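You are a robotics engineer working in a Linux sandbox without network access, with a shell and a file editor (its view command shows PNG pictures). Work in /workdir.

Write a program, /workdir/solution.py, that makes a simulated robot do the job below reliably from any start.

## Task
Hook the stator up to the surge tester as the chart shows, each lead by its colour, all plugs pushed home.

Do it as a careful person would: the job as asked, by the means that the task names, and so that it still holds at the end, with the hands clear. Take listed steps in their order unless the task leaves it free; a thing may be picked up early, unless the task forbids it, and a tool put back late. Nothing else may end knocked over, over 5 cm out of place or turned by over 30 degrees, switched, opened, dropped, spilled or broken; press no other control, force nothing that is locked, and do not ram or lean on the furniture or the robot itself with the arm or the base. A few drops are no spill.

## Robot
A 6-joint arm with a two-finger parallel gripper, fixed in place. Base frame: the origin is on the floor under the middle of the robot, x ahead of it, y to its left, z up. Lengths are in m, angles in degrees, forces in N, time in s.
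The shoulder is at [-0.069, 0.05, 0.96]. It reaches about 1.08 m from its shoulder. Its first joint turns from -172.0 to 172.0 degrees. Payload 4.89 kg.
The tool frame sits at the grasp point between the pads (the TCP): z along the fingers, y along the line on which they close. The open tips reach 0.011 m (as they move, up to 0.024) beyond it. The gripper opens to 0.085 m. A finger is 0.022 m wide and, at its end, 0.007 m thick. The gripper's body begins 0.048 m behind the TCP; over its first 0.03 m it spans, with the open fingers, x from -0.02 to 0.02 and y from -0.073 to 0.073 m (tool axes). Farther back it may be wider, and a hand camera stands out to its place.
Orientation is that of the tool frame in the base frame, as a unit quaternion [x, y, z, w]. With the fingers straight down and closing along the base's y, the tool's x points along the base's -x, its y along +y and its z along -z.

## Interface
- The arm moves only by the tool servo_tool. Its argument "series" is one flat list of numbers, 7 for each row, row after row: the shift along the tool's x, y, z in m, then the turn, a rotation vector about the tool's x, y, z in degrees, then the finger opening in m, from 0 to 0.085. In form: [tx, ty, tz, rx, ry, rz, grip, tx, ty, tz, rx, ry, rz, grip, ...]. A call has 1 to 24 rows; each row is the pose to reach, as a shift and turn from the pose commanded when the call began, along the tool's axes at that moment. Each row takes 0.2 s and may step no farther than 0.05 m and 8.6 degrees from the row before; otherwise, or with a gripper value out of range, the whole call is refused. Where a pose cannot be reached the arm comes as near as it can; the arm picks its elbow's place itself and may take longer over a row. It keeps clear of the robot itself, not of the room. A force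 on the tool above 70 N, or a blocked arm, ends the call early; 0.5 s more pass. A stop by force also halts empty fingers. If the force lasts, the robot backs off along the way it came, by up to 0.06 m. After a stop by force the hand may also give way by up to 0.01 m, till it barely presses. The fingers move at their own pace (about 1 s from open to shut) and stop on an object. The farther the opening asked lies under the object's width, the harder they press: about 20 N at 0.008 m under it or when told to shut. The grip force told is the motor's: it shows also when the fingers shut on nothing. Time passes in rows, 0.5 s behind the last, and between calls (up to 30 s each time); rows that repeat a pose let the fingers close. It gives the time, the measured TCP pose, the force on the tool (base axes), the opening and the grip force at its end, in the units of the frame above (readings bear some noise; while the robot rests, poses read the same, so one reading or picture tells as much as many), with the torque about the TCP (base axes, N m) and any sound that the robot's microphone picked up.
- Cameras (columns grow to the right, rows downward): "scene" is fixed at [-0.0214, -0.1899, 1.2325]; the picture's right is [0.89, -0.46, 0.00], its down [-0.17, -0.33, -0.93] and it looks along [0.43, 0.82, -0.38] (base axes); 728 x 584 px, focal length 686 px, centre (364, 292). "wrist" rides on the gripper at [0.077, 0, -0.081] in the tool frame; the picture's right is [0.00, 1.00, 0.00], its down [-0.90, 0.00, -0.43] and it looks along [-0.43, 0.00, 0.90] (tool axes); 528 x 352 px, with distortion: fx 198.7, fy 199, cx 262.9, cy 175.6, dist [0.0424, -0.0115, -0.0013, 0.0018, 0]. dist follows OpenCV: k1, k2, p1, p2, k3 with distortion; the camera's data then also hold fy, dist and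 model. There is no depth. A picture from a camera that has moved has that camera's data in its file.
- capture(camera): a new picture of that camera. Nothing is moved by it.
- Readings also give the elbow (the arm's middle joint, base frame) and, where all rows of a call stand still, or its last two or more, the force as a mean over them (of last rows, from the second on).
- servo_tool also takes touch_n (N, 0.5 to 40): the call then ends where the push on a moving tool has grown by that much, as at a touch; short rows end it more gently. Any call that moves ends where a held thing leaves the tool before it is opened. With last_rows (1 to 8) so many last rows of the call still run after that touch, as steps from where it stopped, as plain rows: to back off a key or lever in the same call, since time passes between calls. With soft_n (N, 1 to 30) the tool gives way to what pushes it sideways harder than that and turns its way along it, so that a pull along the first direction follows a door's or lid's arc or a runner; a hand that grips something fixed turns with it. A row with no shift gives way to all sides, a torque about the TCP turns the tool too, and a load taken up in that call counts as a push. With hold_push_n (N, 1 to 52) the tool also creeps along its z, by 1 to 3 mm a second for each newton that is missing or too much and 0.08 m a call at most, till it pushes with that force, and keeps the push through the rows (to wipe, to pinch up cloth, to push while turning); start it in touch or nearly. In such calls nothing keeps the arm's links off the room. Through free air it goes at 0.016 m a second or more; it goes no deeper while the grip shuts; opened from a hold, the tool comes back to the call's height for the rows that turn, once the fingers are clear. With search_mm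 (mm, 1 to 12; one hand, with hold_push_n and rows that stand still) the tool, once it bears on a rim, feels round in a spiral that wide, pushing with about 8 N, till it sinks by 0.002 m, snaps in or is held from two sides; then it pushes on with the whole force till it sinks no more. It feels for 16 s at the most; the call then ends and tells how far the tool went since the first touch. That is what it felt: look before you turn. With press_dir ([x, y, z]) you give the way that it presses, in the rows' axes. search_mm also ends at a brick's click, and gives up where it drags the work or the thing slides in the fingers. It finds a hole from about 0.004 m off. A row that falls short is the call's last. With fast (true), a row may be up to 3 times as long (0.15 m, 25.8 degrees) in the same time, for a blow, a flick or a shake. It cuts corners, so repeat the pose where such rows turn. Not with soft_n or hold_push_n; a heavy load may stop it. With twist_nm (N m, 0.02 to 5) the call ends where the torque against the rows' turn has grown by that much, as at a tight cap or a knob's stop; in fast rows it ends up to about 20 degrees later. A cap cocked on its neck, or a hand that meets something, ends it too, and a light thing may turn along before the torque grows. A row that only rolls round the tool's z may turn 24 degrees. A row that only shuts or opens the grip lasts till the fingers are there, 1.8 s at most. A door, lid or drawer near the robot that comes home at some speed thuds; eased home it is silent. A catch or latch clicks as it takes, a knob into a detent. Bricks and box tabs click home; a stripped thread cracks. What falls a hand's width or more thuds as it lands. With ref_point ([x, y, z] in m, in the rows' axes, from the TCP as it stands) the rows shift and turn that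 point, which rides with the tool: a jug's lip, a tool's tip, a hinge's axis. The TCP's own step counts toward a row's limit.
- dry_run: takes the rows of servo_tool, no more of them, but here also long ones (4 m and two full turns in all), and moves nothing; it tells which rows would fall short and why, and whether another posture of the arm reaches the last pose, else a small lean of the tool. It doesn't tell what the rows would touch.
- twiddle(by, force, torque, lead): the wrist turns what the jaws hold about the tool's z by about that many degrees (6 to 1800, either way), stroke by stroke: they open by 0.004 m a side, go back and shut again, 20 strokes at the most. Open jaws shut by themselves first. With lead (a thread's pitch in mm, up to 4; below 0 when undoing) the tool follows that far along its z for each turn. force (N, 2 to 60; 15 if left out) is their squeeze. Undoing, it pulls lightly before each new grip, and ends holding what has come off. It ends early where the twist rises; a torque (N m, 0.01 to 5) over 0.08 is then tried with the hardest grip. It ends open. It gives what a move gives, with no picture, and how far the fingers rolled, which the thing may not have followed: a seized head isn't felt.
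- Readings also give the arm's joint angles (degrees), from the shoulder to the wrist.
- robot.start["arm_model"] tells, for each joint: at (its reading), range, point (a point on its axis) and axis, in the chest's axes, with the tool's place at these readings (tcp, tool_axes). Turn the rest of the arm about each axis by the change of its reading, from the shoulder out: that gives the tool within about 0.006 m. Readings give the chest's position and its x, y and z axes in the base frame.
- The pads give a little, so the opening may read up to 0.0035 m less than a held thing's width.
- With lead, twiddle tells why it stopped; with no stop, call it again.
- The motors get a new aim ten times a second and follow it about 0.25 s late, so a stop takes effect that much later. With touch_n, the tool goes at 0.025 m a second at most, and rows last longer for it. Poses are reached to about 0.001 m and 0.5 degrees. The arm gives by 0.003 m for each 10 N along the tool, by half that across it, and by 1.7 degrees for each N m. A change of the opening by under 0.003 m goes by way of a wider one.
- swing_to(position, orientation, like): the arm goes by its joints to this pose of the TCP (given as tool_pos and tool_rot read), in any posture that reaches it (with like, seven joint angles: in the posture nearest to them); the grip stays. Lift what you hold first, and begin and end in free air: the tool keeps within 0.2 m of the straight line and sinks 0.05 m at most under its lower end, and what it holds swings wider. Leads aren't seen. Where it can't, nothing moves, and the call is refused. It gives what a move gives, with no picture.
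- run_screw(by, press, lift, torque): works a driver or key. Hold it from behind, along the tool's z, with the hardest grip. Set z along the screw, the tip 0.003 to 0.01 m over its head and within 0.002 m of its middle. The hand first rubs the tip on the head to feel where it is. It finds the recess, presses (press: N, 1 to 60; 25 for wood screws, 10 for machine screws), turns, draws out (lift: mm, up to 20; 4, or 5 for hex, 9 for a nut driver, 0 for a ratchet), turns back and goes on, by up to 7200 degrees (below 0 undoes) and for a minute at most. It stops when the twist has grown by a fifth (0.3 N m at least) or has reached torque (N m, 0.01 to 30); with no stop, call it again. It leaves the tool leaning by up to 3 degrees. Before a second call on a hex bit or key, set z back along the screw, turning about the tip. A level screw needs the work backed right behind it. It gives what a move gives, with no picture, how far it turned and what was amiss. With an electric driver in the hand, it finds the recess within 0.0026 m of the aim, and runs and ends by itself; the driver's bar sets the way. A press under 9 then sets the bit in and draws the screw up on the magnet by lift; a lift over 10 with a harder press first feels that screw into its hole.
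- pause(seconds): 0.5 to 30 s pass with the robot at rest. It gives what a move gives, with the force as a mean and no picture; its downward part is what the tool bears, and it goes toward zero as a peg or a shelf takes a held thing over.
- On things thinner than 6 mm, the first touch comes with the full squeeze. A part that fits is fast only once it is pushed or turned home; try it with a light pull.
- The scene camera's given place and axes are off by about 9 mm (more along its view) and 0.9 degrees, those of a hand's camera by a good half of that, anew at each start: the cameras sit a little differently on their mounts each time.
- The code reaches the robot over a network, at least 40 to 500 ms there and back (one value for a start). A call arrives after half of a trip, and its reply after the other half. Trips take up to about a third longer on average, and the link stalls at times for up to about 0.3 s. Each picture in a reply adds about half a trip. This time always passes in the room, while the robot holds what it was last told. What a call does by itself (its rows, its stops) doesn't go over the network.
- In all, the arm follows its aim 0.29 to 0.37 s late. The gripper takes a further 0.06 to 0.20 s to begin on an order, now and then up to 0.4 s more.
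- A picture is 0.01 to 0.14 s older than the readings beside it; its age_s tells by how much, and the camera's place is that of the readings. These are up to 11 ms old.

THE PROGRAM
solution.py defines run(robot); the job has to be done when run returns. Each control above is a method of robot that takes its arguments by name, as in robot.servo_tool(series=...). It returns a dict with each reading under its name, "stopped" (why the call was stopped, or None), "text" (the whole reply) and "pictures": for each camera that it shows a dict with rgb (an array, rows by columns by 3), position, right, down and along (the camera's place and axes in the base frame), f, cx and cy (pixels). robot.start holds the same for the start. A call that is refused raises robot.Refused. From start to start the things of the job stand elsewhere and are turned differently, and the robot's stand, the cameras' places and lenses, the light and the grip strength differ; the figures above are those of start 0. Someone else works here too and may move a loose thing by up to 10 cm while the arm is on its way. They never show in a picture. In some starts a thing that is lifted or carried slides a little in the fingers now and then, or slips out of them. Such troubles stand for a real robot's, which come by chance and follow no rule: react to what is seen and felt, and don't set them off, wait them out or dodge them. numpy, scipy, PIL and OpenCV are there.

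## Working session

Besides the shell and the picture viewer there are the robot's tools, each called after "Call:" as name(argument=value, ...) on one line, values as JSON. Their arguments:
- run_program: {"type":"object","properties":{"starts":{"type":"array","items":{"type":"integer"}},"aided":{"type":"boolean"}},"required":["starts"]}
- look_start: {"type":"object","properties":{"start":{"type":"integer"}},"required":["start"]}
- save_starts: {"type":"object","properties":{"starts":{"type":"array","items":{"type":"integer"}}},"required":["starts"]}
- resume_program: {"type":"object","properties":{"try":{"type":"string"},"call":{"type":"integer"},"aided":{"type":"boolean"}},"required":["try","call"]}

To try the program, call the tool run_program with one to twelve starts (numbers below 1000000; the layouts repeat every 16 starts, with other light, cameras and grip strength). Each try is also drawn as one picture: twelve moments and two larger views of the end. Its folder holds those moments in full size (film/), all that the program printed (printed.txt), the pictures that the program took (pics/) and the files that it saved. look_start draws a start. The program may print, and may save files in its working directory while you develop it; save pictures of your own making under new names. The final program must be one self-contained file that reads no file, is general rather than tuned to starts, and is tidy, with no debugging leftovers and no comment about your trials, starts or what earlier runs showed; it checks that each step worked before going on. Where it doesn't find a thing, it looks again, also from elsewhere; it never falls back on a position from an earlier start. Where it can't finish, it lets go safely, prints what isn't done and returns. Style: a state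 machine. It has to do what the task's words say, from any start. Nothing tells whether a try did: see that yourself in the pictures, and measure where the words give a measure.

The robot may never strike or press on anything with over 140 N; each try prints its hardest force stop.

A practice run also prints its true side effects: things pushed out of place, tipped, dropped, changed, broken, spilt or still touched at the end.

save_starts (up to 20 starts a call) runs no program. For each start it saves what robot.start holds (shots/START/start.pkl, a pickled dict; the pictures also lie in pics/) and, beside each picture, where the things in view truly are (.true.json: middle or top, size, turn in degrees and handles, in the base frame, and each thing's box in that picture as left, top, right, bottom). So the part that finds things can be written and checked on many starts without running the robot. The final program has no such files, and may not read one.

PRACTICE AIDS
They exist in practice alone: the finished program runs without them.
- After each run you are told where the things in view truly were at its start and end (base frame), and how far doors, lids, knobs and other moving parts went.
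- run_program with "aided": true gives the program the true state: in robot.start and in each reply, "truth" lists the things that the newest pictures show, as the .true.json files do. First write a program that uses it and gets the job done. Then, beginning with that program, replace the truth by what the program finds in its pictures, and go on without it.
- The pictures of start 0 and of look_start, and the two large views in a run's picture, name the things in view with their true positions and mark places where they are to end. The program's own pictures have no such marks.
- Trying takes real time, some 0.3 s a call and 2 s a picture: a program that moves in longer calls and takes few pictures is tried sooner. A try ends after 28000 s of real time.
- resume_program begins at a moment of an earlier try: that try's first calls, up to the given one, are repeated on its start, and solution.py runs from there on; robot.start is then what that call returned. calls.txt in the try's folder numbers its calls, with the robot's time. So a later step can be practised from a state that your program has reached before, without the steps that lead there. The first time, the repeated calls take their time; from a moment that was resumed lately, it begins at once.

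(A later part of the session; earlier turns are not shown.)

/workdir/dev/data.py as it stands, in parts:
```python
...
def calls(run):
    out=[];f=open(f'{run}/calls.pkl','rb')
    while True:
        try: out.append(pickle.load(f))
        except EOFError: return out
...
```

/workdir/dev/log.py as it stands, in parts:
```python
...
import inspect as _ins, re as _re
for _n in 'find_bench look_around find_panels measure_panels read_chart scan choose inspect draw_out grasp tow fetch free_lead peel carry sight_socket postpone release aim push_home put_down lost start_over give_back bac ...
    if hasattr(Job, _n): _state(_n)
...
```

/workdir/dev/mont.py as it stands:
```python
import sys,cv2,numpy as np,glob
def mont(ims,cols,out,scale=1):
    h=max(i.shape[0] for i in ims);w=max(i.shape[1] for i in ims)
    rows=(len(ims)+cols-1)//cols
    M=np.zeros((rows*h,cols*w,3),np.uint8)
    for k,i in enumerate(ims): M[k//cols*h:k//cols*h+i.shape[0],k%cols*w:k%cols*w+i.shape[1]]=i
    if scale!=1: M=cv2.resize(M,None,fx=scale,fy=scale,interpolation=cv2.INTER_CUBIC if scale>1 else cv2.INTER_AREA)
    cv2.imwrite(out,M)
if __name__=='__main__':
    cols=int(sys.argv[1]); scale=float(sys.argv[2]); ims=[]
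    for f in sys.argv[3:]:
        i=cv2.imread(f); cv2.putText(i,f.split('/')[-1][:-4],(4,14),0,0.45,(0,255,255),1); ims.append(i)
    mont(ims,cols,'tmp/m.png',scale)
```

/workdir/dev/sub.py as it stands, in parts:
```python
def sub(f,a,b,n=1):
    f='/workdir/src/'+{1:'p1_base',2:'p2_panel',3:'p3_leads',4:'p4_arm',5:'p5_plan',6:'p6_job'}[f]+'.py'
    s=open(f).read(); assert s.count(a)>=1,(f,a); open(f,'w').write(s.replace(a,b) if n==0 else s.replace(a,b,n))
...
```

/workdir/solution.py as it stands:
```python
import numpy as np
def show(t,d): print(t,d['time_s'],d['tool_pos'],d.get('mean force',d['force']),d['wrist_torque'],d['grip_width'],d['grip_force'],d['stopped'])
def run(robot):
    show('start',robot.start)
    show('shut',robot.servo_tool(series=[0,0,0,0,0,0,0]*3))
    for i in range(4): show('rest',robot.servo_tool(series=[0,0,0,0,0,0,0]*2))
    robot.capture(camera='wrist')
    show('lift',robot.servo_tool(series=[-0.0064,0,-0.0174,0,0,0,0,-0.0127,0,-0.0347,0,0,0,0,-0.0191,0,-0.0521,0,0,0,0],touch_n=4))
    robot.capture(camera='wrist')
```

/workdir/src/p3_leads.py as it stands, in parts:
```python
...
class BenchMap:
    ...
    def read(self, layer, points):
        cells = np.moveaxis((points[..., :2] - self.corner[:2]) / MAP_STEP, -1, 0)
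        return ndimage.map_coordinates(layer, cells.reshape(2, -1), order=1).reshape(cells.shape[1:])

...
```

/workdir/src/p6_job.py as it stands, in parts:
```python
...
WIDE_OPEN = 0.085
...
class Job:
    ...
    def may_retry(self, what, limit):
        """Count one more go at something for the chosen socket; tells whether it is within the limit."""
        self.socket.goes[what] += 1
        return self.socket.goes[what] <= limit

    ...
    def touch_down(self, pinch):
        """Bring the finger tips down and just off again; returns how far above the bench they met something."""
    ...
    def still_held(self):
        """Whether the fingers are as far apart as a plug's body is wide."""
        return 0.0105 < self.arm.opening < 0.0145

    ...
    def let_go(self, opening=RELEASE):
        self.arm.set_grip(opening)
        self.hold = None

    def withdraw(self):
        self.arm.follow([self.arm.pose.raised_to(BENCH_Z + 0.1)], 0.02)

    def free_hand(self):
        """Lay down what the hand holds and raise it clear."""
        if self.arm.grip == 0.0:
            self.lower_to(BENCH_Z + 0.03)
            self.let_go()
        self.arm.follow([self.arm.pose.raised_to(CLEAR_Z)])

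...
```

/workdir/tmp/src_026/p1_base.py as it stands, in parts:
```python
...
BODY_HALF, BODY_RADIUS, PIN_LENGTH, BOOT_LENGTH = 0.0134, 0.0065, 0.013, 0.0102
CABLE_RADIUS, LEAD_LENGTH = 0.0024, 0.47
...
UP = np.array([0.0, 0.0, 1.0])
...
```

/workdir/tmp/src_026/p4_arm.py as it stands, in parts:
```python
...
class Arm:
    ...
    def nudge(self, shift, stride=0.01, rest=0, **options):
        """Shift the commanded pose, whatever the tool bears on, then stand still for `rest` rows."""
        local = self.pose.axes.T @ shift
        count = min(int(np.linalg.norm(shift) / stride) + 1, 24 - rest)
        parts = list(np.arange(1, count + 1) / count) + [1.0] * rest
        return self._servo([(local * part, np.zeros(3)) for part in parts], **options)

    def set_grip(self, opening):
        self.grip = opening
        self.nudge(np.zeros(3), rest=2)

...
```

Call:
resume_program(try="028_start167", call=156)

```text
start 167: the program ran to its end; ended at 304 s after 8 calls; force stops 0; side effects: sv green lead a is still touched; sv yellow lead is still touched; picture: runs/029_start167/film.png
truly, at the start (base frame, m): red test lead middle [0.308, 0.47, 0.743]; red test plug middle [0.295, 0.728, 0.746], turned 6.0 degrees; red test plug middle [0.321, 0.212, 0.746], turned 9.0 degrees; yellow test lead middle [0.44, 0.678, 0.743]; yellow test plug middle [0.451, 0.935, 0.746], turned 0.0 degrees; yellow test plug middle [0.428, 0.42, 0.746], turned 173.0 degrees; blue test lead middle [0.251, 0.585, 0.743]; blue test plug middle [0.26, 0.843, 0.746], turned 0.0 degrees; blue test plug middle [0.241, 0.327, 0.746], turned 169.0 degrees; black test lead middle [0.383, 0.548, 0.743]; black test plug middle [0.398, 0.806, 0.746], turned -3.0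 degrees; black test plug middle [0.366, 0.29, 0.746], turned 168.0 degrees; green test lead middle [0.415, 0.503, 0.743]; green test plug middle [0.405, 0.759, 0.746], turned 11.0 degrees; green test plug middle [0.401, 0.245, 0.746], turned 116.0 degrees; stator contact block middle [0.576, 0.399, 0.831], turned -99.0 degrees
truly, at the end (base frame, m): red test lead middle [0.308, 0.47, 0.743]; red test plug middle [0.295, 0.728, 0.746], turned 6.0 degrees; red test plug middle [0.321, 0.212, 0.746], turned 9.0 degrees; yellow test lead middle [0.391, 0.525, 0.776]; yellow test plug middle [0.435, 0.76, 0.754], turned -159.0 degrees; yellow test plug middle [0.459, 0.335, 0.78], turned 81.0 degrees; blue test lead middle [0.251, 0.585, 0.743]; blue test plug middle [0.26, 0.843, 0.746], turned 0.0 degrees; blue test plug middle [0.241, 0.327, 0.746], turned 169.0 degrees; black test lead middle [0.385, 0.547, 0.743]; black test plug middle [0.398, 0.804, 0.747], turned 2.0 degrees; black test plug middle [0.366, 0.291, 0.747], turned 94.0 degrees; green test lead middle [0.41, 0.434, 0.757]; green test plug middle [0.41, 0.679, 0.804], turned -23.0 degrees; green test plug middle [0.39, 0.189, 0.747], turned 154.0 degrees; surge tester middle [0.578, 0.662, 0.803], turned -81.0 degrees
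start 293.6 [0.4061, 0.6678, 0.7696] [-0.3, -0.5, -0.2] [-0.03, 0.04, 0.03] 0.0236 0.2 None
shut 295.3 [0.406, 0.6678, 0.7697] [-0.59, 0.31, 0.24] [0.06, -0.01, 0.01] 0.0127 25.7 None
rest 296.6 [0.4061, 0.6677, 0.7695] [-0.65, 0.33, 0.76] [0.01, 0.0, -0.02] 0.0134 26.1 None
rest 297.8 [0.4061, 0.6677, 0.7696] [0.05, -0.49, 0.18] [0.0, 0.0, -0.02] 0.0134 25.7 None
rest 299.0 [0.4061, 0.6677, 0.7696] [-0.42, -0.31, 0.21] [-0.02, -0.03, 0.0] 0.0134 25.8 None
rest 300.2 [0.4061, 0.6677, 0.7696] [-0.41, -0.44, 0.04] [0.0, 0.0, -0.01] 0.0134 26.0 None
lift 303.4 [0.4075, 0.6679, 0.8245] [0.4, 1.4, 0.0] [0.0, 0.0, 0.01] 0.0128 26.0 None
```

```bash
cd /workdir && dev/py - <<'E'
import sys,glob,cv2,numpy as np; sys.path.insert(0,'dev')
fs=sorted(glob.glob('runs/029_start167/pics/*wrist.png')); print(fs)
ims=[cv2.resize(cv2.imread(f)[100:290,190:340],None,fx=3.5,fy=3.5,interpolation=cv2.INTER_CUBIC) for f in fs]
cv2.imwrite('tmp/m.png',np.clip(np.hstack(ims)*1.5,0,255).astype(np.uint8))
from data import *
C=calls('runs/028_start167')
kw=[c[2] for c in C if c[0]==158 and c[1]!='keep'][0]
open('solution.py','w').write(f'''
def show(t,d): print(t,d['time_s'],d['tool_pos'],d.get('mean force',d['force']),d['wrist_torque'],d['grip_width'],d['grip_force'],d['stopped'])
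def run(robot):
    show('start',robot.start)
    show('lift',robot.servo_tool(**{kw!r}))
''')
E
```

```text
['runs/029_start167/pics/193_wrist.png', 'runs/029_start167/pics/195_wrist.png']
```

View /workdir/tmp/m.png

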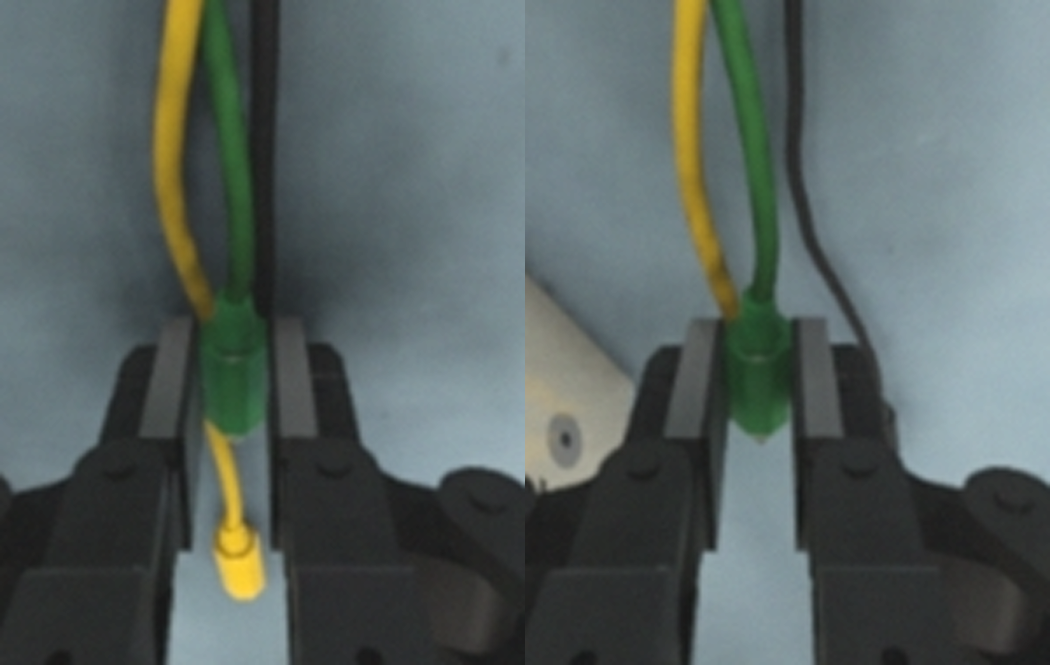

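Call:
resume_program(try="028_start167", call=157)

```text
start 167: the program ran to its end; ended at 304 s after 1 calls; force stops 0; side effects: sv green lead a is still touched; picture: runs/030_start167/film.png
truly, at the start (base frame, m): red test lead middle [0.308, 0.47, 0.743]; red test plug middle [0.295, 0.728, 0.746], turned 6.0 degrees; red test plug middle [0.321, 0.212, 0.746], turned 9.0 degrees; yellow test lead middle [0.44, 0.678, 0.743]; yellow test plug middle [0.451, 0.935, 0.746], turned 0.0 degrees; yellow test plug middle [0.428, 0.42, 0.746], turned 173.0 degrees; blue test lead middle [0.251, 0.585, 0.743]; blue test plug middle [0.26, 0.843, 0.746], turned 0.0 degrees; blue test plug middle [0.241, 0.327, 0.746], turned 169.0 degrees; black test lead middle [0.383, 0.548, 0.743]; black test plug middle [0.398, 0.806, 0.746], turned -3.0 degrees; black test plug middle [0.366, 0.29, 0.746], turned 168.0 degrees; green test lead middle [0.415, 0.503, 0.743]; green test plug middle [0.405, 0.759, 0.746], turned 11.0 degrees; green test plug middle [0.401, 0.245, 0.746], turned 116.0 degrees; stator contact block middle [0.576, 0.399, 0.831], turned -99.0 degrees
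truly, at the end (base frame, m): red test lead middle [0.308, 0.47, 0.743]; red test plug middle [0.295, 0.728, 0.746], turned 6.0 degrees; red test plug middle [0.321, 0.212, 0.746], turned 9.0 degrees; yellow test lead middle [0.391, 0.523, 0.753]; yellow test plug middle [0.43, 0.773, 0.747], turned -10.0 degrees; yellow test plug middle [0.459, 0.335, 0.78], turned 81.0 degrees; blue test lead middle [0.251, 0.585, 0.743]; blue test plug middle [0.26, 0.843, 0.746], turned 0.0 degrees; blue test plug middle [0.241, 0.327, 0.746], turned 169.0 degrees; black test lead middle [0.384, 0.547, 0.743]; black test plug middle [0.398, 0.804, 0.747], turned 2.0 degrees; black test plug middle [0.366, 0.29, 0.747], turned 6.0 degrees; green test lead middle [0.395, 0.422, 0.77]; green test plug middle [0.423, 0.556, 0.875], turned 47.0 degrees; green test plug middle [0.381, 0.192, 0.747], turned 164.0 degrees; surge tester middle [0.578, 0.662, 0.803], turned -81.0 degrees
start 295.3 [0.406, 0.6678, 0.7697] [-0.7, 0.49, 0.69] [0.01, 0.02, -0.01] 0.013 25.9 None
lift 303.6 [0.4002, 0.5526, 0.8852] [-0.3, 0.0, 0.0] [0.01, -0.02, 0.03] 0.013 26.3 None
```

```bash
cd /workdir && cat > solution.py <<'E'
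import numpy as np
from scipy.spatial.transform import Rotation as R
def run(robot):
    A=R.from_quat(robot.start['tool_rot']).as_matrix()
    def go(t,dz,g,n=1,rest=0,**k):
        s=A.T@np.array([0,0,dz]); rows=[[*(s*min(i/n,1)),0,0,0,g] for i in range(1,n+rest+1)]
        d=robot.servo_tool(series=[float(x) for r in rows for x in r],**k)
        print(t,d['time_s'],d['tool_pos'][2],d.get('mean force',d['force']),d['grip_width'],d['grip_force'],d['stopped'])
    go('up',0.005,0.0237)
    go('light',0,0.009,1,2); go('rest',0,0.009,1,2)
    robot.capture(camera='wrist')
    go('lift',0.03,0.009,3,touch_n=4)
    robot.capture(camera='wrist')
    go('lift',0.03,0.009,3,touch_n=4)
    go('hard',0,0.0,1,2)
    robot.capture(camera='wrist')
E
cat > dev/fingers.py <<'E'
import sys,glob,cv2,numpy as np
fs=sorted(glob.glob(sorted(glob.glob('runs/*_start*'))[-1]+'/pics/*wrist.png'))
ims=[cv2.resize(cv2.imread(f)[100:290,200:330],None,fx=2.2,fy=2.2,interpolation=cv2.INTER_CUBIC) for f in fs]
cv2.imwrite('tmp/m.png',np.clip(np.hstack(ims)*1.5,0,255).astype(np.uint8))
E
awk '/^[0-9]+ t/{print $0}' runs/028_start167/trace.txt | grep -o ' w[0-9.]*' | tail -800 | sort | uniq -c | sort -k2 | tail -3
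```

```text
    800  w0.0026
```

Call:
resume_program(try="028_start167", call=156)

```text
start 167: the program ran to its end; ended at 304 s after 9 calls; force stops 0; side effects: sv green lead a is still touched; picture: runs/031_start167/film.png
truly, at the start (base frame, m): red test lead middle [0.308, 0.47, 0.743]; red test plug middle [0.295, 0.728, 0.746], turned 6.0 degrees; red test plug middle [0.321, 0.212, 0.746], turned 9.0 degrees; yellow test lead middle [0.44, 0.678, 0.743]; yellow test plug middle [0.451, 0.935, 0.746], turned 0.0 degrees; yellow test plug middle [0.428, 0.42, 0.746], turned 173.0 degrees; blue test lead middle [0.251, 0.585, 0.743]; blue test plug middle [0.26, 0.843, 0.746], turned 0.0 degrees; blue test plug middle [0.241, 0.327, 0.746], turned 169.0 degrees; black test lead middle [0.383, 0.548, 0.743]; black test plug middle [0.398, 0.806, 0.746], turned -3.0 degrees; black test plug middle [0.366, 0.29, 0.746], turned 168.0 degrees; green test lead middle [0.415, 0.503, 0.743]; green test plug middle [0.405, 0.759, 0.746], turned 11.0 degrees; green test plug middle [0.401, 0.245, 0.746], turned 116.0 degrees; stator contact block middle [0.576, 0.399, 0.831], turned -99.0 degrees
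truly, at the end (base frame, m): red test lead middle [0.308, 0.47, 0.743]; red test plug middle [0.295, 0.728, 0.746], turned 6.0 degrees; red test plug middle [0.321, 0.212, 0.746], turned 9.0 degrees; yellow test lead middle [0.396, 0.519, 0.755]; yellow test plug middle [0.431, 0.766, 0.747], turned 175.0 degrees; yellow test plug middle [0.459, 0.335, 0.78], turned 81.0 degrees; blue test lead middle [0.251, 0.585, 0.743]; blue test plug middle [0.26, 0.843, 0.746], turned 0.0 degrees; blue test plug middle [0.241, 0.327, 0.746], turned 169.0 degrees; black test lead middle [0.383, 0.548, 0.743]; black test plug middle [0.398, 0.806, 0.747], turned -1.0 degrees; black test plug middle [0.366, 0.291, 0.747], turned 158.0 degrees; green test lead middle [0.409, 0.435, 0.755]; green test plug middle [0.409, 0.677, 0.807], turned -13.0 degrees; green test plug middle [0.391, 0.189, 0.747], turned 151.0 degrees; surge tester middle [0.578, 0.662, 0.803], turned -81.0 degrees
up 294.5 0.7733 [-0.4, -0.1, -1.1] 0.0236 0.0 None
light 296.3 0.774 [0.06, 0.17, 0.08] 0.0117 10.3 None
rest 297.7 0.774 [-0.2, 0.07, -0.04] 0.0117 10.1 None
lift 299.9 0.8038 [-0.6, -0.2, -0.2] 0.0117 10.1 None
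lift 302.1 0.8338 [0.1, 0.3, -0.3] 0.0117 10.6 None
hard 303.7 0.8338 [-0.05, 0.04, -0.29] 0.0117 22.7 None
```

```bash
cd /workdir && dev/py dev/fingers.py
```

```text
(no output)
```

View /workdir/tmp/m.png

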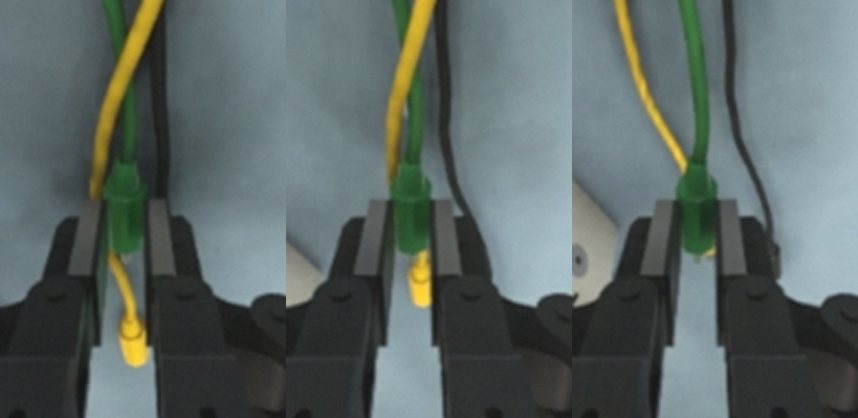

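```bash
cd /workdir && cat > solution.py <<'E'
def run(robot):
    print(robot.start['grip_width'])
    for g in (0,0.085,0,0.085):
        d=robot.servo_tool(series=[0,0,0,0,0,0,g]*4); print(g,d['grip_width'],d['grip_force'])
    if d['grip_width']<0.07:
        for k in range(2):
            d=robot.servo_tool(series=[0,0.04,-0.02,0,0,0,0.085, 0,-0.04,-0.02,0,0,0,0.085]*5+[0,0,0,0,0,0,0.085],fast=True); print('shake',d['grip_width'],d['stopped'])
E
```

```text
(no output)
```

Call:
resume_program(try="028_start167", call=166)

```text
start 167: the program ran to its end; ended at 350 s after 6 calls; force stops 1, the hardest at 127 N; side effects: none; picture: runs/032_start167/film.png
truly, at the start (base frame, m): red test lead middle [0.308, 0.47, 0.743]; red test plug middle [0.295, 0.728, 0.746], turned 6.0 degrees; red test plug middle [0.321, 0.212, 0.746], turned 9.0 degrees; yellow test lead middle [0.44, 0.678, 0.743]; yellow test plug middle [0.451, 0.935, 0.746], turned 0.0 degrees; yellow test plug middle [0.428, 0.42, 0.746], turned 173.0 degrees; blue test lead middle [0.251, 0.585, 0.743]; blue test plug middle [0.26, 0.843, 0.746], turned 0.0 degrees; blue test plug middle [0.241, 0.327, 0.746], turned 169.0 degrees; black test lead middle [0.383, 0.548, 0.743]; black test plug middle [0.398, 0.806, 0.746], turned -3.0 degrees; black test plug middle [0.366, 0.29, 0.746], turned 168.0 degrees; green test lead middle [0.415, 0.503, 0.743]; green test plug middle [0.405, 0.759, 0.746], turned 11.0 degrees; green test plug middle [0.401, 0.245, 0.746], turned 116.0 degrees; stator contact block middle [0.576, 0.399, 0.831], turned -99.0 degrees
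truly, at the end (base frame, m): red test lead middle [0.308, 0.47, 0.743]; red test plug middle [0.294, 0.728, 0.746], turned 7.0 degrees; red test plug middle [0.321, 0.212, 0.746], turned 9.0 degrees; yellow test lead middle [0.339, 0.524, 0.753]; yellow test plug middle [0.397, 0.725, 0.747], turned 134.0 degrees; yellow test plug middle [0.459, 0.336, 0.78], turned 82.0 degrees; blue test lead middle [0.251, 0.585, 0.743]; blue test plug middle [0.26, 0.843, 0.746], turned 0.0 degrees; blue test plug middle [0.241, 0.327, 0.746], turned 169.0 degrees; black test lead middle [0.363, 0.55, 0.743]; black test plug middle [0.385, 0.774, 0.747], turned -56.0 degrees; black test plug middle [0.371, 0.301, 0.747], turned 173.0 degrees; green test lead middle [0.376, 0.458, 0.745]; green test plug middle [0.312, 0.707, 0.747], turned 19.0 degrees; green test plug middle [0.399, 0.203, 0.747], turned 175.0 degrees; surge tester middle [0.578, 0.662, 0.803], turned -81.0 degrees
0.0
0 0.0 0.0
0.085 0.0 0.1
0 0.0 0.0
0.085 0.0 0.2
shake 0.0 None
shake 0.0 None
```

```bash
cd /workdir && cat > tmp/e.py <<'E'
import sys; sys.path.insert(0,'/workdir/dev')
from sub import sub
sub(6,'WIDE_OPEN = 0.085\n','WIDE_OPEN, LIGHT_GRIP = 0.085, 0.009\n')
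sub(6,'        if self.arm.grip == 0.0:\n','        if self.arm.grip <= LIGHT_GRIP:\n')
sub(6,'''        height = self.touch_down(self.pinch)
        if height < 0.007:
            arm.set_grip(0.0)
        hindered = arm.opening > 0.0142
        if hindered and height < 0.005 and self.may_retry("grip higher", 1):
            self.let_go(self.pinch.opening)
            arm.nudge((0.005 - max(height, 0.0)) * UP)
            arm.set_grip(0.0)
            height = 0.005
        if not 0.0105 < arm.opening < 0.0142:
            self.let_go(self.pinch.opening)
            self.withdraw()
            return self.tow if hindered else self.inspect
''','''        height = self.touch_down(self.pinch)
        if height < 0.007:
            height = self.grip_lightly(height)
        if not self.still_held():
            hindered = arm.opening > 2 * BODY_RADIUS
            self.let_go(self.pinch.opening)
            self.withdraw()
            return self.tow if hindered else self.inspect
''')
sub(6,'''            return self.put_down
        return self.carry

''','''            return self.put_down
        arm.set_grip(0.0)
        return self.carry

''')
sub(6,'''    def pinch_cable(self, pinch):
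''','''    def grip_lightly(self, height):
        """Take a light hold of a plug, above any cables that lie against it; returns the finger tips' height."""
        arm, above_cables = self.arm, 2 * CABLE_RADIUS
        if self.pinch.crowding < 1.0 or not self.may_retry("lift out", 3):
            arm.set_grip(LIGHT_GRIP)
            if arm.opening < 0.0142 or height > above_cables or not self.may_retry("grip higher", 1):
                return height
            self.let_go(self.pinch.opening)
        arm.nudge(np.clip(above_cables - height, 0.0, above_cables) * UP)
        arm.set_grip(LIGHT_GRIP)
        return max(height, above_cables)

    def pinch_cable(self, pinch):
''')
sub(6,'''        """Look once more from the grasp's own direction, come down around the plug and shut the fingers."""
''','''        """Look once more from the grasp's own direction and take the plug; held too high, it is only laid free."""
''')
sub(6,'''        plug = self.plug
        if not self.may_retry("inspect", 16):
''','''        plug = self.plug
        if self.arm.opening < self.arm.grip - 0.01:
            return self.free_fingers
        if not self.may_retry("inspect", 16):
''')
sub(6,'''    def start_over(self):
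''','''    def free_fingers(self):
        """The fingers have not opened as told: work them in free air, and stop if they stay stuck."""
        self.free_hand()
        for opening in (0.0, WIDE_OPEN) * 3:
            self.arm.set_grip(opening)
        if self.arm.opening > WIDE_OPEN - 0.01:
            return self.scan
        print("The fingers are stuck.")
        return self.finish

    def start_over(self):
''')
sub(1,'(give_back, put_down, back_off, lost, reseat, start_over).','(give_back, put_down, back_off, lost, reseat, free_fingers, start_over).')
E
python3 tmp/e.py && sed -i 's/put_down lost start_over/put_down lost free_fingers start_over/; s/for _n in (.touch_down., /for _n in ("grip_lightly", "touch_down", /' dev/log.py && dev/build.sh && python3 -c "import ast;ast.parse(open('solution.py').read())" && awk 'length>120' src/p*.py; sed -n 1,10p src/p1_base.py; grep -n "def grasp" -A34 src/p6_job.py
```

```text
"""Hook the stator up to the surge tester: five leads, ten plugs.

The job is a state machine (class Job). Its main line is

    find_bench > find_panels > measure_panels > scan > choose
    > inspect > grasp > carry > sight_socket > aim > push_home > release > choose ... > check > finish

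with side states for a lead under a box (free_lead, peel), a plug that the fingers cannot get at (draw_out, tow,
fetch, postpone) and a step that went wrong (give_back, put_down, back_off, lost, reseat, free_fingers, start_over).
"""
521:    def grasp(self):
522-        """Look once more from the grasp's own direction and take the plug; held too high, it is only laid free."""
523-        arm = self.arm
524-        if not self.may_retry("grasp", 6):
525-            return self.postpone
526-        if not self.travel(self.pinch.pose.shifted(0.05 * UP), self.pinch.opening):
527-            return self.find_panels
528-        plug, agreement = fit_lying_plug(self.close_up.views + [self.leads_in(arm.look())], self.plug)
529-        self.pinch = self.plan.grasp(plug, self.close_up, 0.002)
530-        if agreement < 0.5 or self.pinch is None:
531-            return self.inspect
532-        if plug.place[2] < REST_Z + 0.0015:
533-            plug = Plug(plug.colour, at_height(plug.place, REST_Z), plug.yaw)
534-        height = self.touch_down(self.pinch)
535-        if height < 0.007:
536-            height = self.grip_lightly(height)
537-        if not self.still_held():
538-            hindered = arm.opening > 2 * BODY_RADIUS
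539-            self.let_go(self.pinch.opening)
540-            self.withdraw()
541-            return self.tow if hindered else self.inspect
542-        self.hold = Hold(Plug(plug.colour, plug.place, arm.pose.yaw, plug.pitch), arm.pose)
543-        self.hold.place[1] = 0.0
544-        shallowness = height - (plug.place[2] - REST_Z)
545-        if shallowness > 0.0035 or (shallowness > 0.0015 and self.may_retry("deepen", 2)):
546-            return self.put_down
547-        arm.set_grip(0.0)
548-        return self.carry
549-
550-    def give_back(self):
551-        """Map what lies under the hand, so that the plug can be put down there."""
552-        self.close_up = self.map_of([self.arm.look()], self.arm.pose.place, 0.2)
553-        return self.put_down
554-
555-    def put_down(self):
```

Call:
run_program(starts=[167,132,183,188,180,181,177,186])

```text
start 167: the program ran to its end; ended at 1386 s after 724 calls; force stops 0; side effects: none; picture: runs/033_start167/film.png
truly, at the start (base frame, m): red test lead middle [0.308, 0.47, 0.743]; red test plug middle [0.295, 0.728, 0.746], turned 6.0 degrees; red test plug middle [0.321, 0.212, 0.746], turned 9.0 degrees; yellow test lead middle [0.44, 0.678, 0.743]; yellow test plug middle [0.451, 0.935, 0.746], turned 0.0 degrees; yellow test plug middle [0.428, 0.42, 0.746], turned 173.0 degrees; blue test lead middle [0.251, 0.585, 0.743]; blue test plug middle [0.26, 0.843, 0.746], turned 0.0 degrees; blue test plug middle [0.241, 0.327, 0.746], turned 169.0 degrees; black test lead middle [0.383, 0.548, 0.743]; black test plug middle [0.398, 0.806, 0.746], turned -3.0 degrees; black test plug middle [0.366, 0.29, 0.746], turned 168.0 degrees; green test lead middle [0.415, 0.503, 0.743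]; green test plug middle [0.405, 0.759, 0.746], turned 11.0 degrees; green test plug middle [0.401, 0.245, 0.746], turned 116.0 degrees; stator contact block middle [0.576, 0.399, 0.831], turned -99.0 degrees
truly, at the end (base frame, m): red test lead middle [0.357, 0.565, 0.757]; red test plug middle [0.47, 0.726, 0.78], turned 94.0 degrees; red test plug middle [0.473, 0.413, 0.78], turned 86.0 degrees; yellow test lead middle [0.371, 0.516, 0.756]; yellow test plug middle [0.476, 0.687, 0.78], turned 97.0 degrees; yellow test plug middle [0.462, 0.334, 0.78], turned 84.0 degrees; blue test lead middle [0.35, 0.564, 0.758]; blue test plug middle [0.482, 0.647, 0.78], turned 92.0 degrees; blue test plug middle [0.484, 0.493, 0.78], turned 87.0 degrees; black test lead middle [0.384, 0.532, 0.757]; black test plug middle [0.488, 0.608, 0.78], turned 111.0 degrees; black test plug middle [0.468, 0.374, 0.78], turned 82.0 degrees; green test lead middle [0.416, 0.464, 0.759]; green test plug middle [0.494, 0.568, 0.78], turned -82.0 degrees; green test plug middle [0.479, 0.453, 0.78], turned 81.0 degrees; stator contact block middle [0.579, 0.399, 0.831], turned -98.0 degrees
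All ten plugs are home.
10 seated; {'scan': 2, 'inspect': 30, 'put_down': 4, 'reseat': 1, 'tow': 4, 'postpone': 1, 'check': 1} pushes 10 last finish

start 132: the program ran to its end; ended at 1182 s after 487 calls; force stops 0; side effects: none; picture: runs/033_start132/film.png
truly, at the start (base frame, m): red test lead middle [0.551, -0.289, 0.743]; red test plug middle [0.552, -0.031, 0.746], turned 2.0 degrees; red test plug middle [0.548, -0.547, 0.746], turned 9.0 degrees; yellow test lead middle [0.653, -0.179, 0.743]; yellow test plug middle [0.631, 0.078, 0.746], turned 5.0 degrees; yellow test plug middle [0.669, -0.437, 0.746], turned 177.0 degrees; blue test lead middle [0.58, -0.387, 0.744]; blue test plug middle [0.517, -0.137, 0.746], turned 13.0 degrees; blue test plug middle [0.641, -0.638, 0.746], turned -167.0 degrees; black test lead middle [0.698, -0.346, 0.743]; black test plug middle [0.661, -0.091, 0.746], turned 10.0 degrees; black test plug middle [0.733, -0.602, 0.746], turned 174.0 degrees; green test lead middle [0.635, -0.277, 0.743]; green test plug middle [0.591, -0.022, 0.746], turned 13.0 degrees; green test plug middle [0.68, -0.531, 0.746], turned 128.0 degrees
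truly, at the end (base frame, m): red test lead middle [0.639, -0.236, 0.76]; red test plug middle [0.757, -0.08, 0.78], turned 5.0 degrees; red test plug middle [0.74, -0.407, 0.78], turned 85.0 degrees; yellow test lead middle [0.645, -0.292, 0.757]; yellow test plug middle [0.754, -0.12, 0.78], turned -90.0 degrees; yellow test plug middle [0.726, -0.486, 0.78], turned -104.0 degrees; blue test lead middle [0.629, -0.259, 0.759]; blue test plug middle [0.752, -0.16, 0.78], turned -93.0 degrees; blue test plug middle [0.755, -0.329, 0.78], turned -101.0 degrees; black test lead middle [0.625, -0.305, 0.755]; black test plug middle [0.75, -0.2, 0.78], turned -91.0 degrees; black test plug middle [0.733, -0.447, 0.78], turned -112.0 degrees; green test lead middle [0.627, -0.264, 0.758]; green test plug middle [0.748, -0.24, 0.78], turned -97.0 degrees; green test plug middle [0.747, -0.368, 0.78], turned 82.0 degrees; stator contact block middle [0.846, -0.427, 0.831], turned -100.0 degrees
All ten plugs are home.
10 seated; {'scan': 1, 'inspect': 18, 'tow': 3, 'draw_out': 1, 'reseat': 2, 'check': 2} pushes 10 last finish

start 183: the program ran to its end; ended at 973 s after 407 calls; force stops 0; side effects: none; picture: runs/033_start183/film.png
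truly, at the start (base frame, m): red test lead middle [0.308, 0.47, 0.743]; red test plug middle [0.295, 0.728, 0.746], turned 6.0 degrees; red test plug middle [0.321, 0.212, 0.746], turned 9.0 degrees; yellow test lead middle [0.44, 0.678, 0.743]; yellow test plug middle [0.451, 0.935, 0.746], turned 0.0 degrees; yellow test plug middle [0.428, 0.42, 0.746], turned 173.0 degrees; blue test lead middle [0.251, 0.585, 0.743]; blue test plug middle [0.26, 0.843, 0.746], turned 0.0 degrees; blue test plug middle [0.241, 0.327, 0.746], turned 169.0 degrees; black test lead middle [0.383, 0.548, 0.743]; black test plug middle [0.398, 0.806, 0.746], turned -3.0 degrees; black test plug middle [0.366, 0.29, 0.746], turned 168.0 degrees; green test lead middle [0.415, 0.503, 0.743]; green test plug middle [0.405, 0.759, 0.746], turned 11.0 degrees; green test plug middle [0.401, 0.245, 0.746], turned 116.0 degrees
truly, at the end (base frame, m): red test lead middle [0.361, 0.553, 0.763]; red test plug middle [0.47, 0.726, 0.78], turned -80.0 degrees; red test plug middle [0.471, 0.415, 0.78], turned 80.0 degrees; yellow test lead middle [0.389, 0.523, 0.755]; yellow test plug middle [0.476, 0.687, 0.78], turned -82.0 degrees; yellow test plug middle [0.458, 0.336, 0.78], turned -140.0 degrees; blue test lead middle [0.349, 0.57, 0.759]; blue test plug middle [0.481, 0.647, 0.78], turned -89.0 degrees; blue test plug middle [0.483, 0.494, 0.78], turned -104.0 degrees; black test lead middle [0.391, 0.532, 0.758]; black test plug middle [0.488, 0.607, 0.78], turned 152.0 degrees; black test plug middle [0.465, 0.375, 0.78], turned 81.0 degrees; green test lead middle [0.391, 0.513, 0.758]; green test plug middle [0.494, 0.568, 0.78], turned -82.0 degrees; green test plug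 middle [0.477, 0.454, 0.78], turned 81.0 degrees; stator contact block middle [0.576, 0.399, 0.831], turned -99.0 degrees
All ten plugs are home.
10 seated; {'scan': 2, 'inspect': 13, 'put_down': 2, 'check': 2, 'reseat': 1} pushes 10 last finish

start 188: the program ran to its end; ended at 1183 s after 515 calls; force stops 0; side effects: none; picture: runs/033_start188/film.png
truly, at the start (base frame, m): red test lead middle [0.349, 0.592, 0.743]; red test plug middle [0.348, 0.85, 0.746], turned 3.0 degrees; red test plug middle [0.349, 0.334, 0.746], turned 7.0 degrees; yellow test lead middle [0.443, 0.522, 0.744]; yellow test plug middle [0.457, 0.777, 0.746], turned -13.0 degrees; yellow test plug middle [0.438, 0.264, 0.746], turned 173.0 degrees; blue test lead middle [0.309, 0.523, 0.743]; blue test plug middle [0.318, 0.78, 0.746], turned 0.0 degrees; blue test plug middle [0.3, 0.265, 0.746], turned 169.0 degrees; black test lead middle [0.434, 0.685, 0.743]; black test plug middle [0.45, 0.941, 0.746], turned 1.0 degrees; black test plug middle [0.363, 0.442, 0.746], turned 141.0 degrees; green test lead middle [0.472, 0.607, 0.743]; green test plug middle [0.474, 0.864, 0.746], turned 4.0 degrees; green test plug middle [0.471, 0.35, 0.746], turned 6.0 degrees; small rotor middle [0.46, 0.175, 0.807], turned -90.0 degrees
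truly, at the end (base frame, m): red test lead middle [0.378, 0.628, 0.758]; red test plug middle [0.49, 0.795, 0.78], turned -80.0 degrees; red test plug middle [0.488, 0.472, 0.78], turned -100.0 degrees; yellow test lead middle [0.392, 0.576, 0.757]; yellow test plug middle [0.495, 0.755, 0.78], turned 95.0 degrees; yellow test plug middle [0.485, 0.392, 0.78], turned -95.0 degrees; blue test lead middle [0.369, 0.606, 0.761]; blue test plug middle [0.5, 0.715, 0.78], turned -78.0 degrees; blue test plug middle [0.49, 0.552, 0.78], turned 91.0 degrees; black test lead middle [0.39, 0.59, 0.758]; black test plug middle [0.505, 0.676, 0.78], turned -81.0 degrees; black test plug middle [0.486, 0.432, 0.78], turned -92.0 degrees; green test lead middle [0.372, 0.594, 0.762]; green test plug middle [0.509, 0.636, 0.78], turned -84.0 degrees; green test plug middle [0.489, 0.512, 0.78], turned -92.0 degrees; stator contact block middle [0.595, 0.469, 0.831], turned -92.0 degrees
All ten plugs are home.
10 seated; {'scan': 1, 'inspect': 21, 'draw_out': 5, 'put_down': 4, 'check': 1} pushes 10 last finish

start 180: the program ran to its end; ended at 961 s after 391 calls; force stops 0; side effects: none; picture: runs/033_start180/film.png
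truly, at the start (base frame, m): red test lead middle [0.551, -0.289, 0.743]; red test plug middle [0.552, -0.031, 0.746], turned 2.0 degrees; red test plug middle [0.548, -0.547, 0.746], turned 9.0 degrees; yellow test lead middle [0.653, -0.179, 0.743]; yellow test plug middle [0.631, 0.078, 0.746], turned 5.0 degrees; yellow test plug middle [0.669, -0.437, 0.746], turned 177.0 degrees; blue test lead middle [0.58, -0.387, 0.744]; blue test plug middle [0.517, -0.137, 0.746], turned 13.0 degrees; blue test plug middle [0.641, -0.638, 0.746], turned -167.0 degrees; black test lead middle [0.698, -0.346, 0.743]; black test plug middle [0.661, -0.091, 0.746], turned 10.0 degrees; black test plug middle [0.733, -0.602, 0.746], turned 174.0 degrees; green test lead middle [0.635, -0.277, 0.743]; green test plug middle [0.591, -0.022, 0.746], turned 13.0 degrees; green test plug middle [0.68, -0.531, 0.746], turned 128.0 degrees
truly, at the end (base frame, m): red test lead middle [0.638, -0.236, 0.763]; red test plug middle [0.757, -0.08, 0.78], turned -92.0 degrees; red test plug middle [0.74, -0.407, 0.78], turned -138.0 degrees; yellow test lead middle [0.644, -0.294, 0.757]; yellow test plug middle [0.754, -0.12, 0.78], turned -92.0 degrees; yellow test plug middle [0.726, -0.486, 0.78], turned 82.0 degrees; blue test lead middle [0.634, -0.275, 0.761]; blue test plug middle [0.752, -0.16, 0.78], turned -93.0 degrees; blue test plug middle [0.754, -0.329, 0.78], turned -99.0 degrees; black test lead middle [0.622, -0.317, 0.754]; black test plug middle [0.75, -0.2, 0.78], turned -92.0 degrees; black test plug middle [0.733, -0.447, 0.78], turned 86.0 degrees; green test lead middle [0.619, -0.286, 0.757]; green test plug middle [0.748, -0.24, 0.78], turned -94.0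 degrees; green test plug middle [0.747, -0.368, 0.78], turned 84.0 degrees; stator contact block middle [0.846, -0.427, 0.831], turned -100.0 degrees
All ten plugs are home.
10 seated; {'scan': 1, 'inspect': 15, 'tow': 1, 'check': 1} pushes 10 last finish

start 181: the program ran to its end; ended at 969 s after 452 calls; force stops 0; side effects: none; picture: runs/033_start181/film.png
truly, at the start (base frame, m): red test lead middle [0.344, -0.526, 0.744]; red test plug middle [0.513, -0.333, 0.746], turned -40.0 degrees; red test plug middle [0.17, -0.713, 0.747], turned 160.0 degrees; yellow test lead middle [0.466, -0.561, 0.743]; yellow test plug middle [0.647, -0.381, 0.746], turned -41.0 degrees; yellow test plug middle [0.281, -0.733, 0.747], turned -63.0 degrees; blue test lead middle [0.29, -0.589, 0.744]; blue test plug middle [0.477, -0.413, 0.746], turned 136.0 degrees; blue test plug middle [0.107, -0.769, 0.746], turned -42.0 degrees; black test lead middle [0.358, -0.741, 0.743]; black test plug middle [0.544, -0.562, 0.746], turned -44.0 degrees; black test plug middle [0.173, -0.921, 0.746], turned 130.0 degrees; green test lead middle [0.396, -0.61, 0.744]; green test plug middle [0.609, -0.471, 0.746], turned -71.0 degrees; green test plug middle [0.197, -0.772, 0.746], turned 126.0 degrees
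truly, at the end (base frame, m): red test lead middle [0.372, -0.619, 0.758]; red test plug middle [0.562, -0.575, 0.78], turned 60.0 degrees; red test plug middle [0.313, -0.782, 0.78], turned 48.0 degrees; yellow test lead middle [0.331, -0.656, 0.756]; yellow test plug middle [0.541, -0.609, 0.78], turned -121.0 degrees; yellow test plug middle [0.259, -0.841, 0.78], turned -137.0 degrees; blue test lead middle [0.341, -0.609, 0.759]; blue test plug middle [0.52, -0.643, 0.78], turned -132.0 degrees; blue test plug middle [0.367, -0.723, 0.78], turned -146.0 degrees; black test lead middle [0.331, -0.662, 0.758]; black test plug middle [0.499, -0.677, 0.78], turned -123.0 degrees; black test plug middle [0.286, -0.812, 0.78], turned -132.0 degrees; green test lead middle [0.342, -0.627, 0.757]; green test plug middle [0.478, -0.711, 0.78], turned -121.0 degrees; green test plug middle [0.34, -0.753, 0.78], turned -134.0 degrees; stator contact block middle [0.391, -0.855, 0.831], turned -133.0 degrees
All ten plugs are home.
10 seated; {'scan': 2, 'inspect': 17, 'draw_out': 1, 'put_down': 2, 'tow': 1, 'check': 2, 'reseat': 1} pushes 10 last finish

start 177: the program ran to its end; ended at 1648 s after 706 calls; force stops 0; side effects: none; picture: runs/033_start177/film.png
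truly, at the start (base frame, m): red test lead middle [0.312, -0.536, 0.743]; red test plug middle [0.494, -0.353, 0.746], turned -42.0 degrees; red test plug middle [0.129, -0.718, 0.746], turned -40.0 degrees; yellow test lead middle [0.327, -0.688, 0.743]; yellow test plug middle [0.468, -0.472, 0.746], turned -39.0 degrees; yellow test plug middle [0.195, -0.91, 0.746], turned 148.0 degrees; blue test lead middle [0.264, -0.525, 0.743]; blue test plug middle [0.439, -0.337, 0.746], turned -41.0 degrees; blue test plug middle [0.087, -0.714, 0.746], turned 128.0 degrees; black test lead middle [0.387, -0.695, 0.743]; black test plug middle [0.521, -0.474, 0.746], turned -29.0 degrees; black test plug middle [0.253, -0.915, 0.746], turned 0.0 degrees; green test lead middle [0.361, -0.534, 0.743]; green test plug middle [0.541, -0.349, 0.746], turned -42.0 degrees; green test plug middle [0.18, -0.718, 0.746], turned 123.0 degrees; surge tester middle [0.592, -0.617, 0.803], turned -135.0 degrees
truly, at the end (base frame, m): red test lead middle [0.376, -0.513, 0.756]; red test plug middle [0.578, -0.492, 0.78], turned -130.0 degrees; red test plug middle [0.319, -0.69, 0.78], turned 52.0 degrees; yellow test lead middle [0.34, -0.581, 0.756]; yellow test plug middle [0.55, -0.521, 0.78], turned -134.0 degrees; yellow test plug middle [0.265, -0.748, 0.78], turned -138.0 degrees; blue test lead middle [0.351, -0.506, 0.757]; blue test plug middle [0.522, -0.549, 0.78], turned -122.0 degrees; blue test plug middle [0.374, -0.632, 0.78], turned -136.0 degrees; black test lead middle [0.349, -0.574, 0.765]; black test plug middle [0.494, -0.578, 0.78], turned -135.0 degrees; black test plug middle [0.292, -0.719, 0.78], turned -133.0 degrees; green test lead middle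 [0.343, -0.559, 0.759]; green test plug middle [0.467, -0.606, 0.78], turned 55.0 degrees; green test plug middle [0.347, -0.661, 0.78], turned 38.0 degrees; stator contact block middle [0.397, -0.763, 0.831], turned -133.0 degrees
All ten plugs are home.
10 seated; {'scan': 8, 'free_lead': 6, 'peel': 5, 'inspect': 20, 'tow': 1, 'put_down': 1, 'check': 2} pushes 10 last finish

start 186: the program ran to its end; ended at 1148 s after 474 calls; force stops 0; side effects: none; picture: runs/033_start186/film.png
truly, at the start (base frame, m): red test lead middle [0.344, 0.528, 0.743]; red test plug middle [0.343, 0.786, 0.746], turned 3.0 degrees; red test plug middle [0.343, 0.27, 0.746], turned 6.0 degrees; yellow test lead middle [0.495, 0.394, 0.744]; yellow test plug middle [0.488, 0.636, 0.746], turned -22.0 degrees; yellow test plug middle [0.564, 0.152, 0.746], turned 16.0 degrees; blue test lead middle [0.43, 0.618, 0.743]; blue test plug middle [0.433, 0.874, 0.746], turned 2.0 degrees; blue test plug middle [0.426, 0.364, 0.747], turned -24.0 degrees; black test lead middle [0.413, 0.485, 0.744]; black test plug middle [0.419, 0.74, 0.746], turned 178.0 degrees; black test plug middle [0.417, 0.229, 0.746], turned -1.0 degrees; green test lead middle [0.382, 0.495, 0.743]; green test plug middle [0.377, 0.753, 0.746], turned 3.0 degrees; green test plug middle [0.385, 0.237, 0.746], turned 166.0 degrees
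truly, at the end (base frame, m): red test lead middle [0.389, 0.539, 0.759]; red test plug middle [0.502, 0.701, 0.78], turned -56.0 degrees; red test plug middle [0.497, 0.373, 0.78], turned 84.0 degrees; yellow test lead middle [0.427, 0.484, 0.755]; yellow test plug middle [0.503, 0.661, 0.78], turned -85.0 degrees; yellow test plug middle [0.484, 0.294, 0.78], turned 90.0 degrees; blue test lead middle [0.419, 0.591, 0.754]; blue test plug middle [0.504, 0.621, 0.78], turned -94.0 degrees; blue test plug middle [0.509, 0.452, 0.78], turned 82.0 degrees; black test lead middle [0.398, 0.478, 0.757]; black test plug middle [0.505, 0.581, 0.78], turned -103.0 degrees; black test plug middle [0.49, 0.334, 0.78], turned 84.0 degrees; green test lead middle [0.402, 0.484, 0.757]; green test plug middle [0.505, 0.541, 0.78], turned -90.0 degrees; green test plug middle [0.503, 0.413, 0.78], turned 145.0 degrees; stator contact block middle [0.602, 0.357, 0.831], turned -99.0 degrees
All ten plugs are home.
10 seated; {'scan': 3, 'free_lead': 2, 'peel': 2, 'inspect': 15, 'draw_out': 1, 'put_down': 2, 'reseat': 1, 'check': 1} pushes 10 last finish
```

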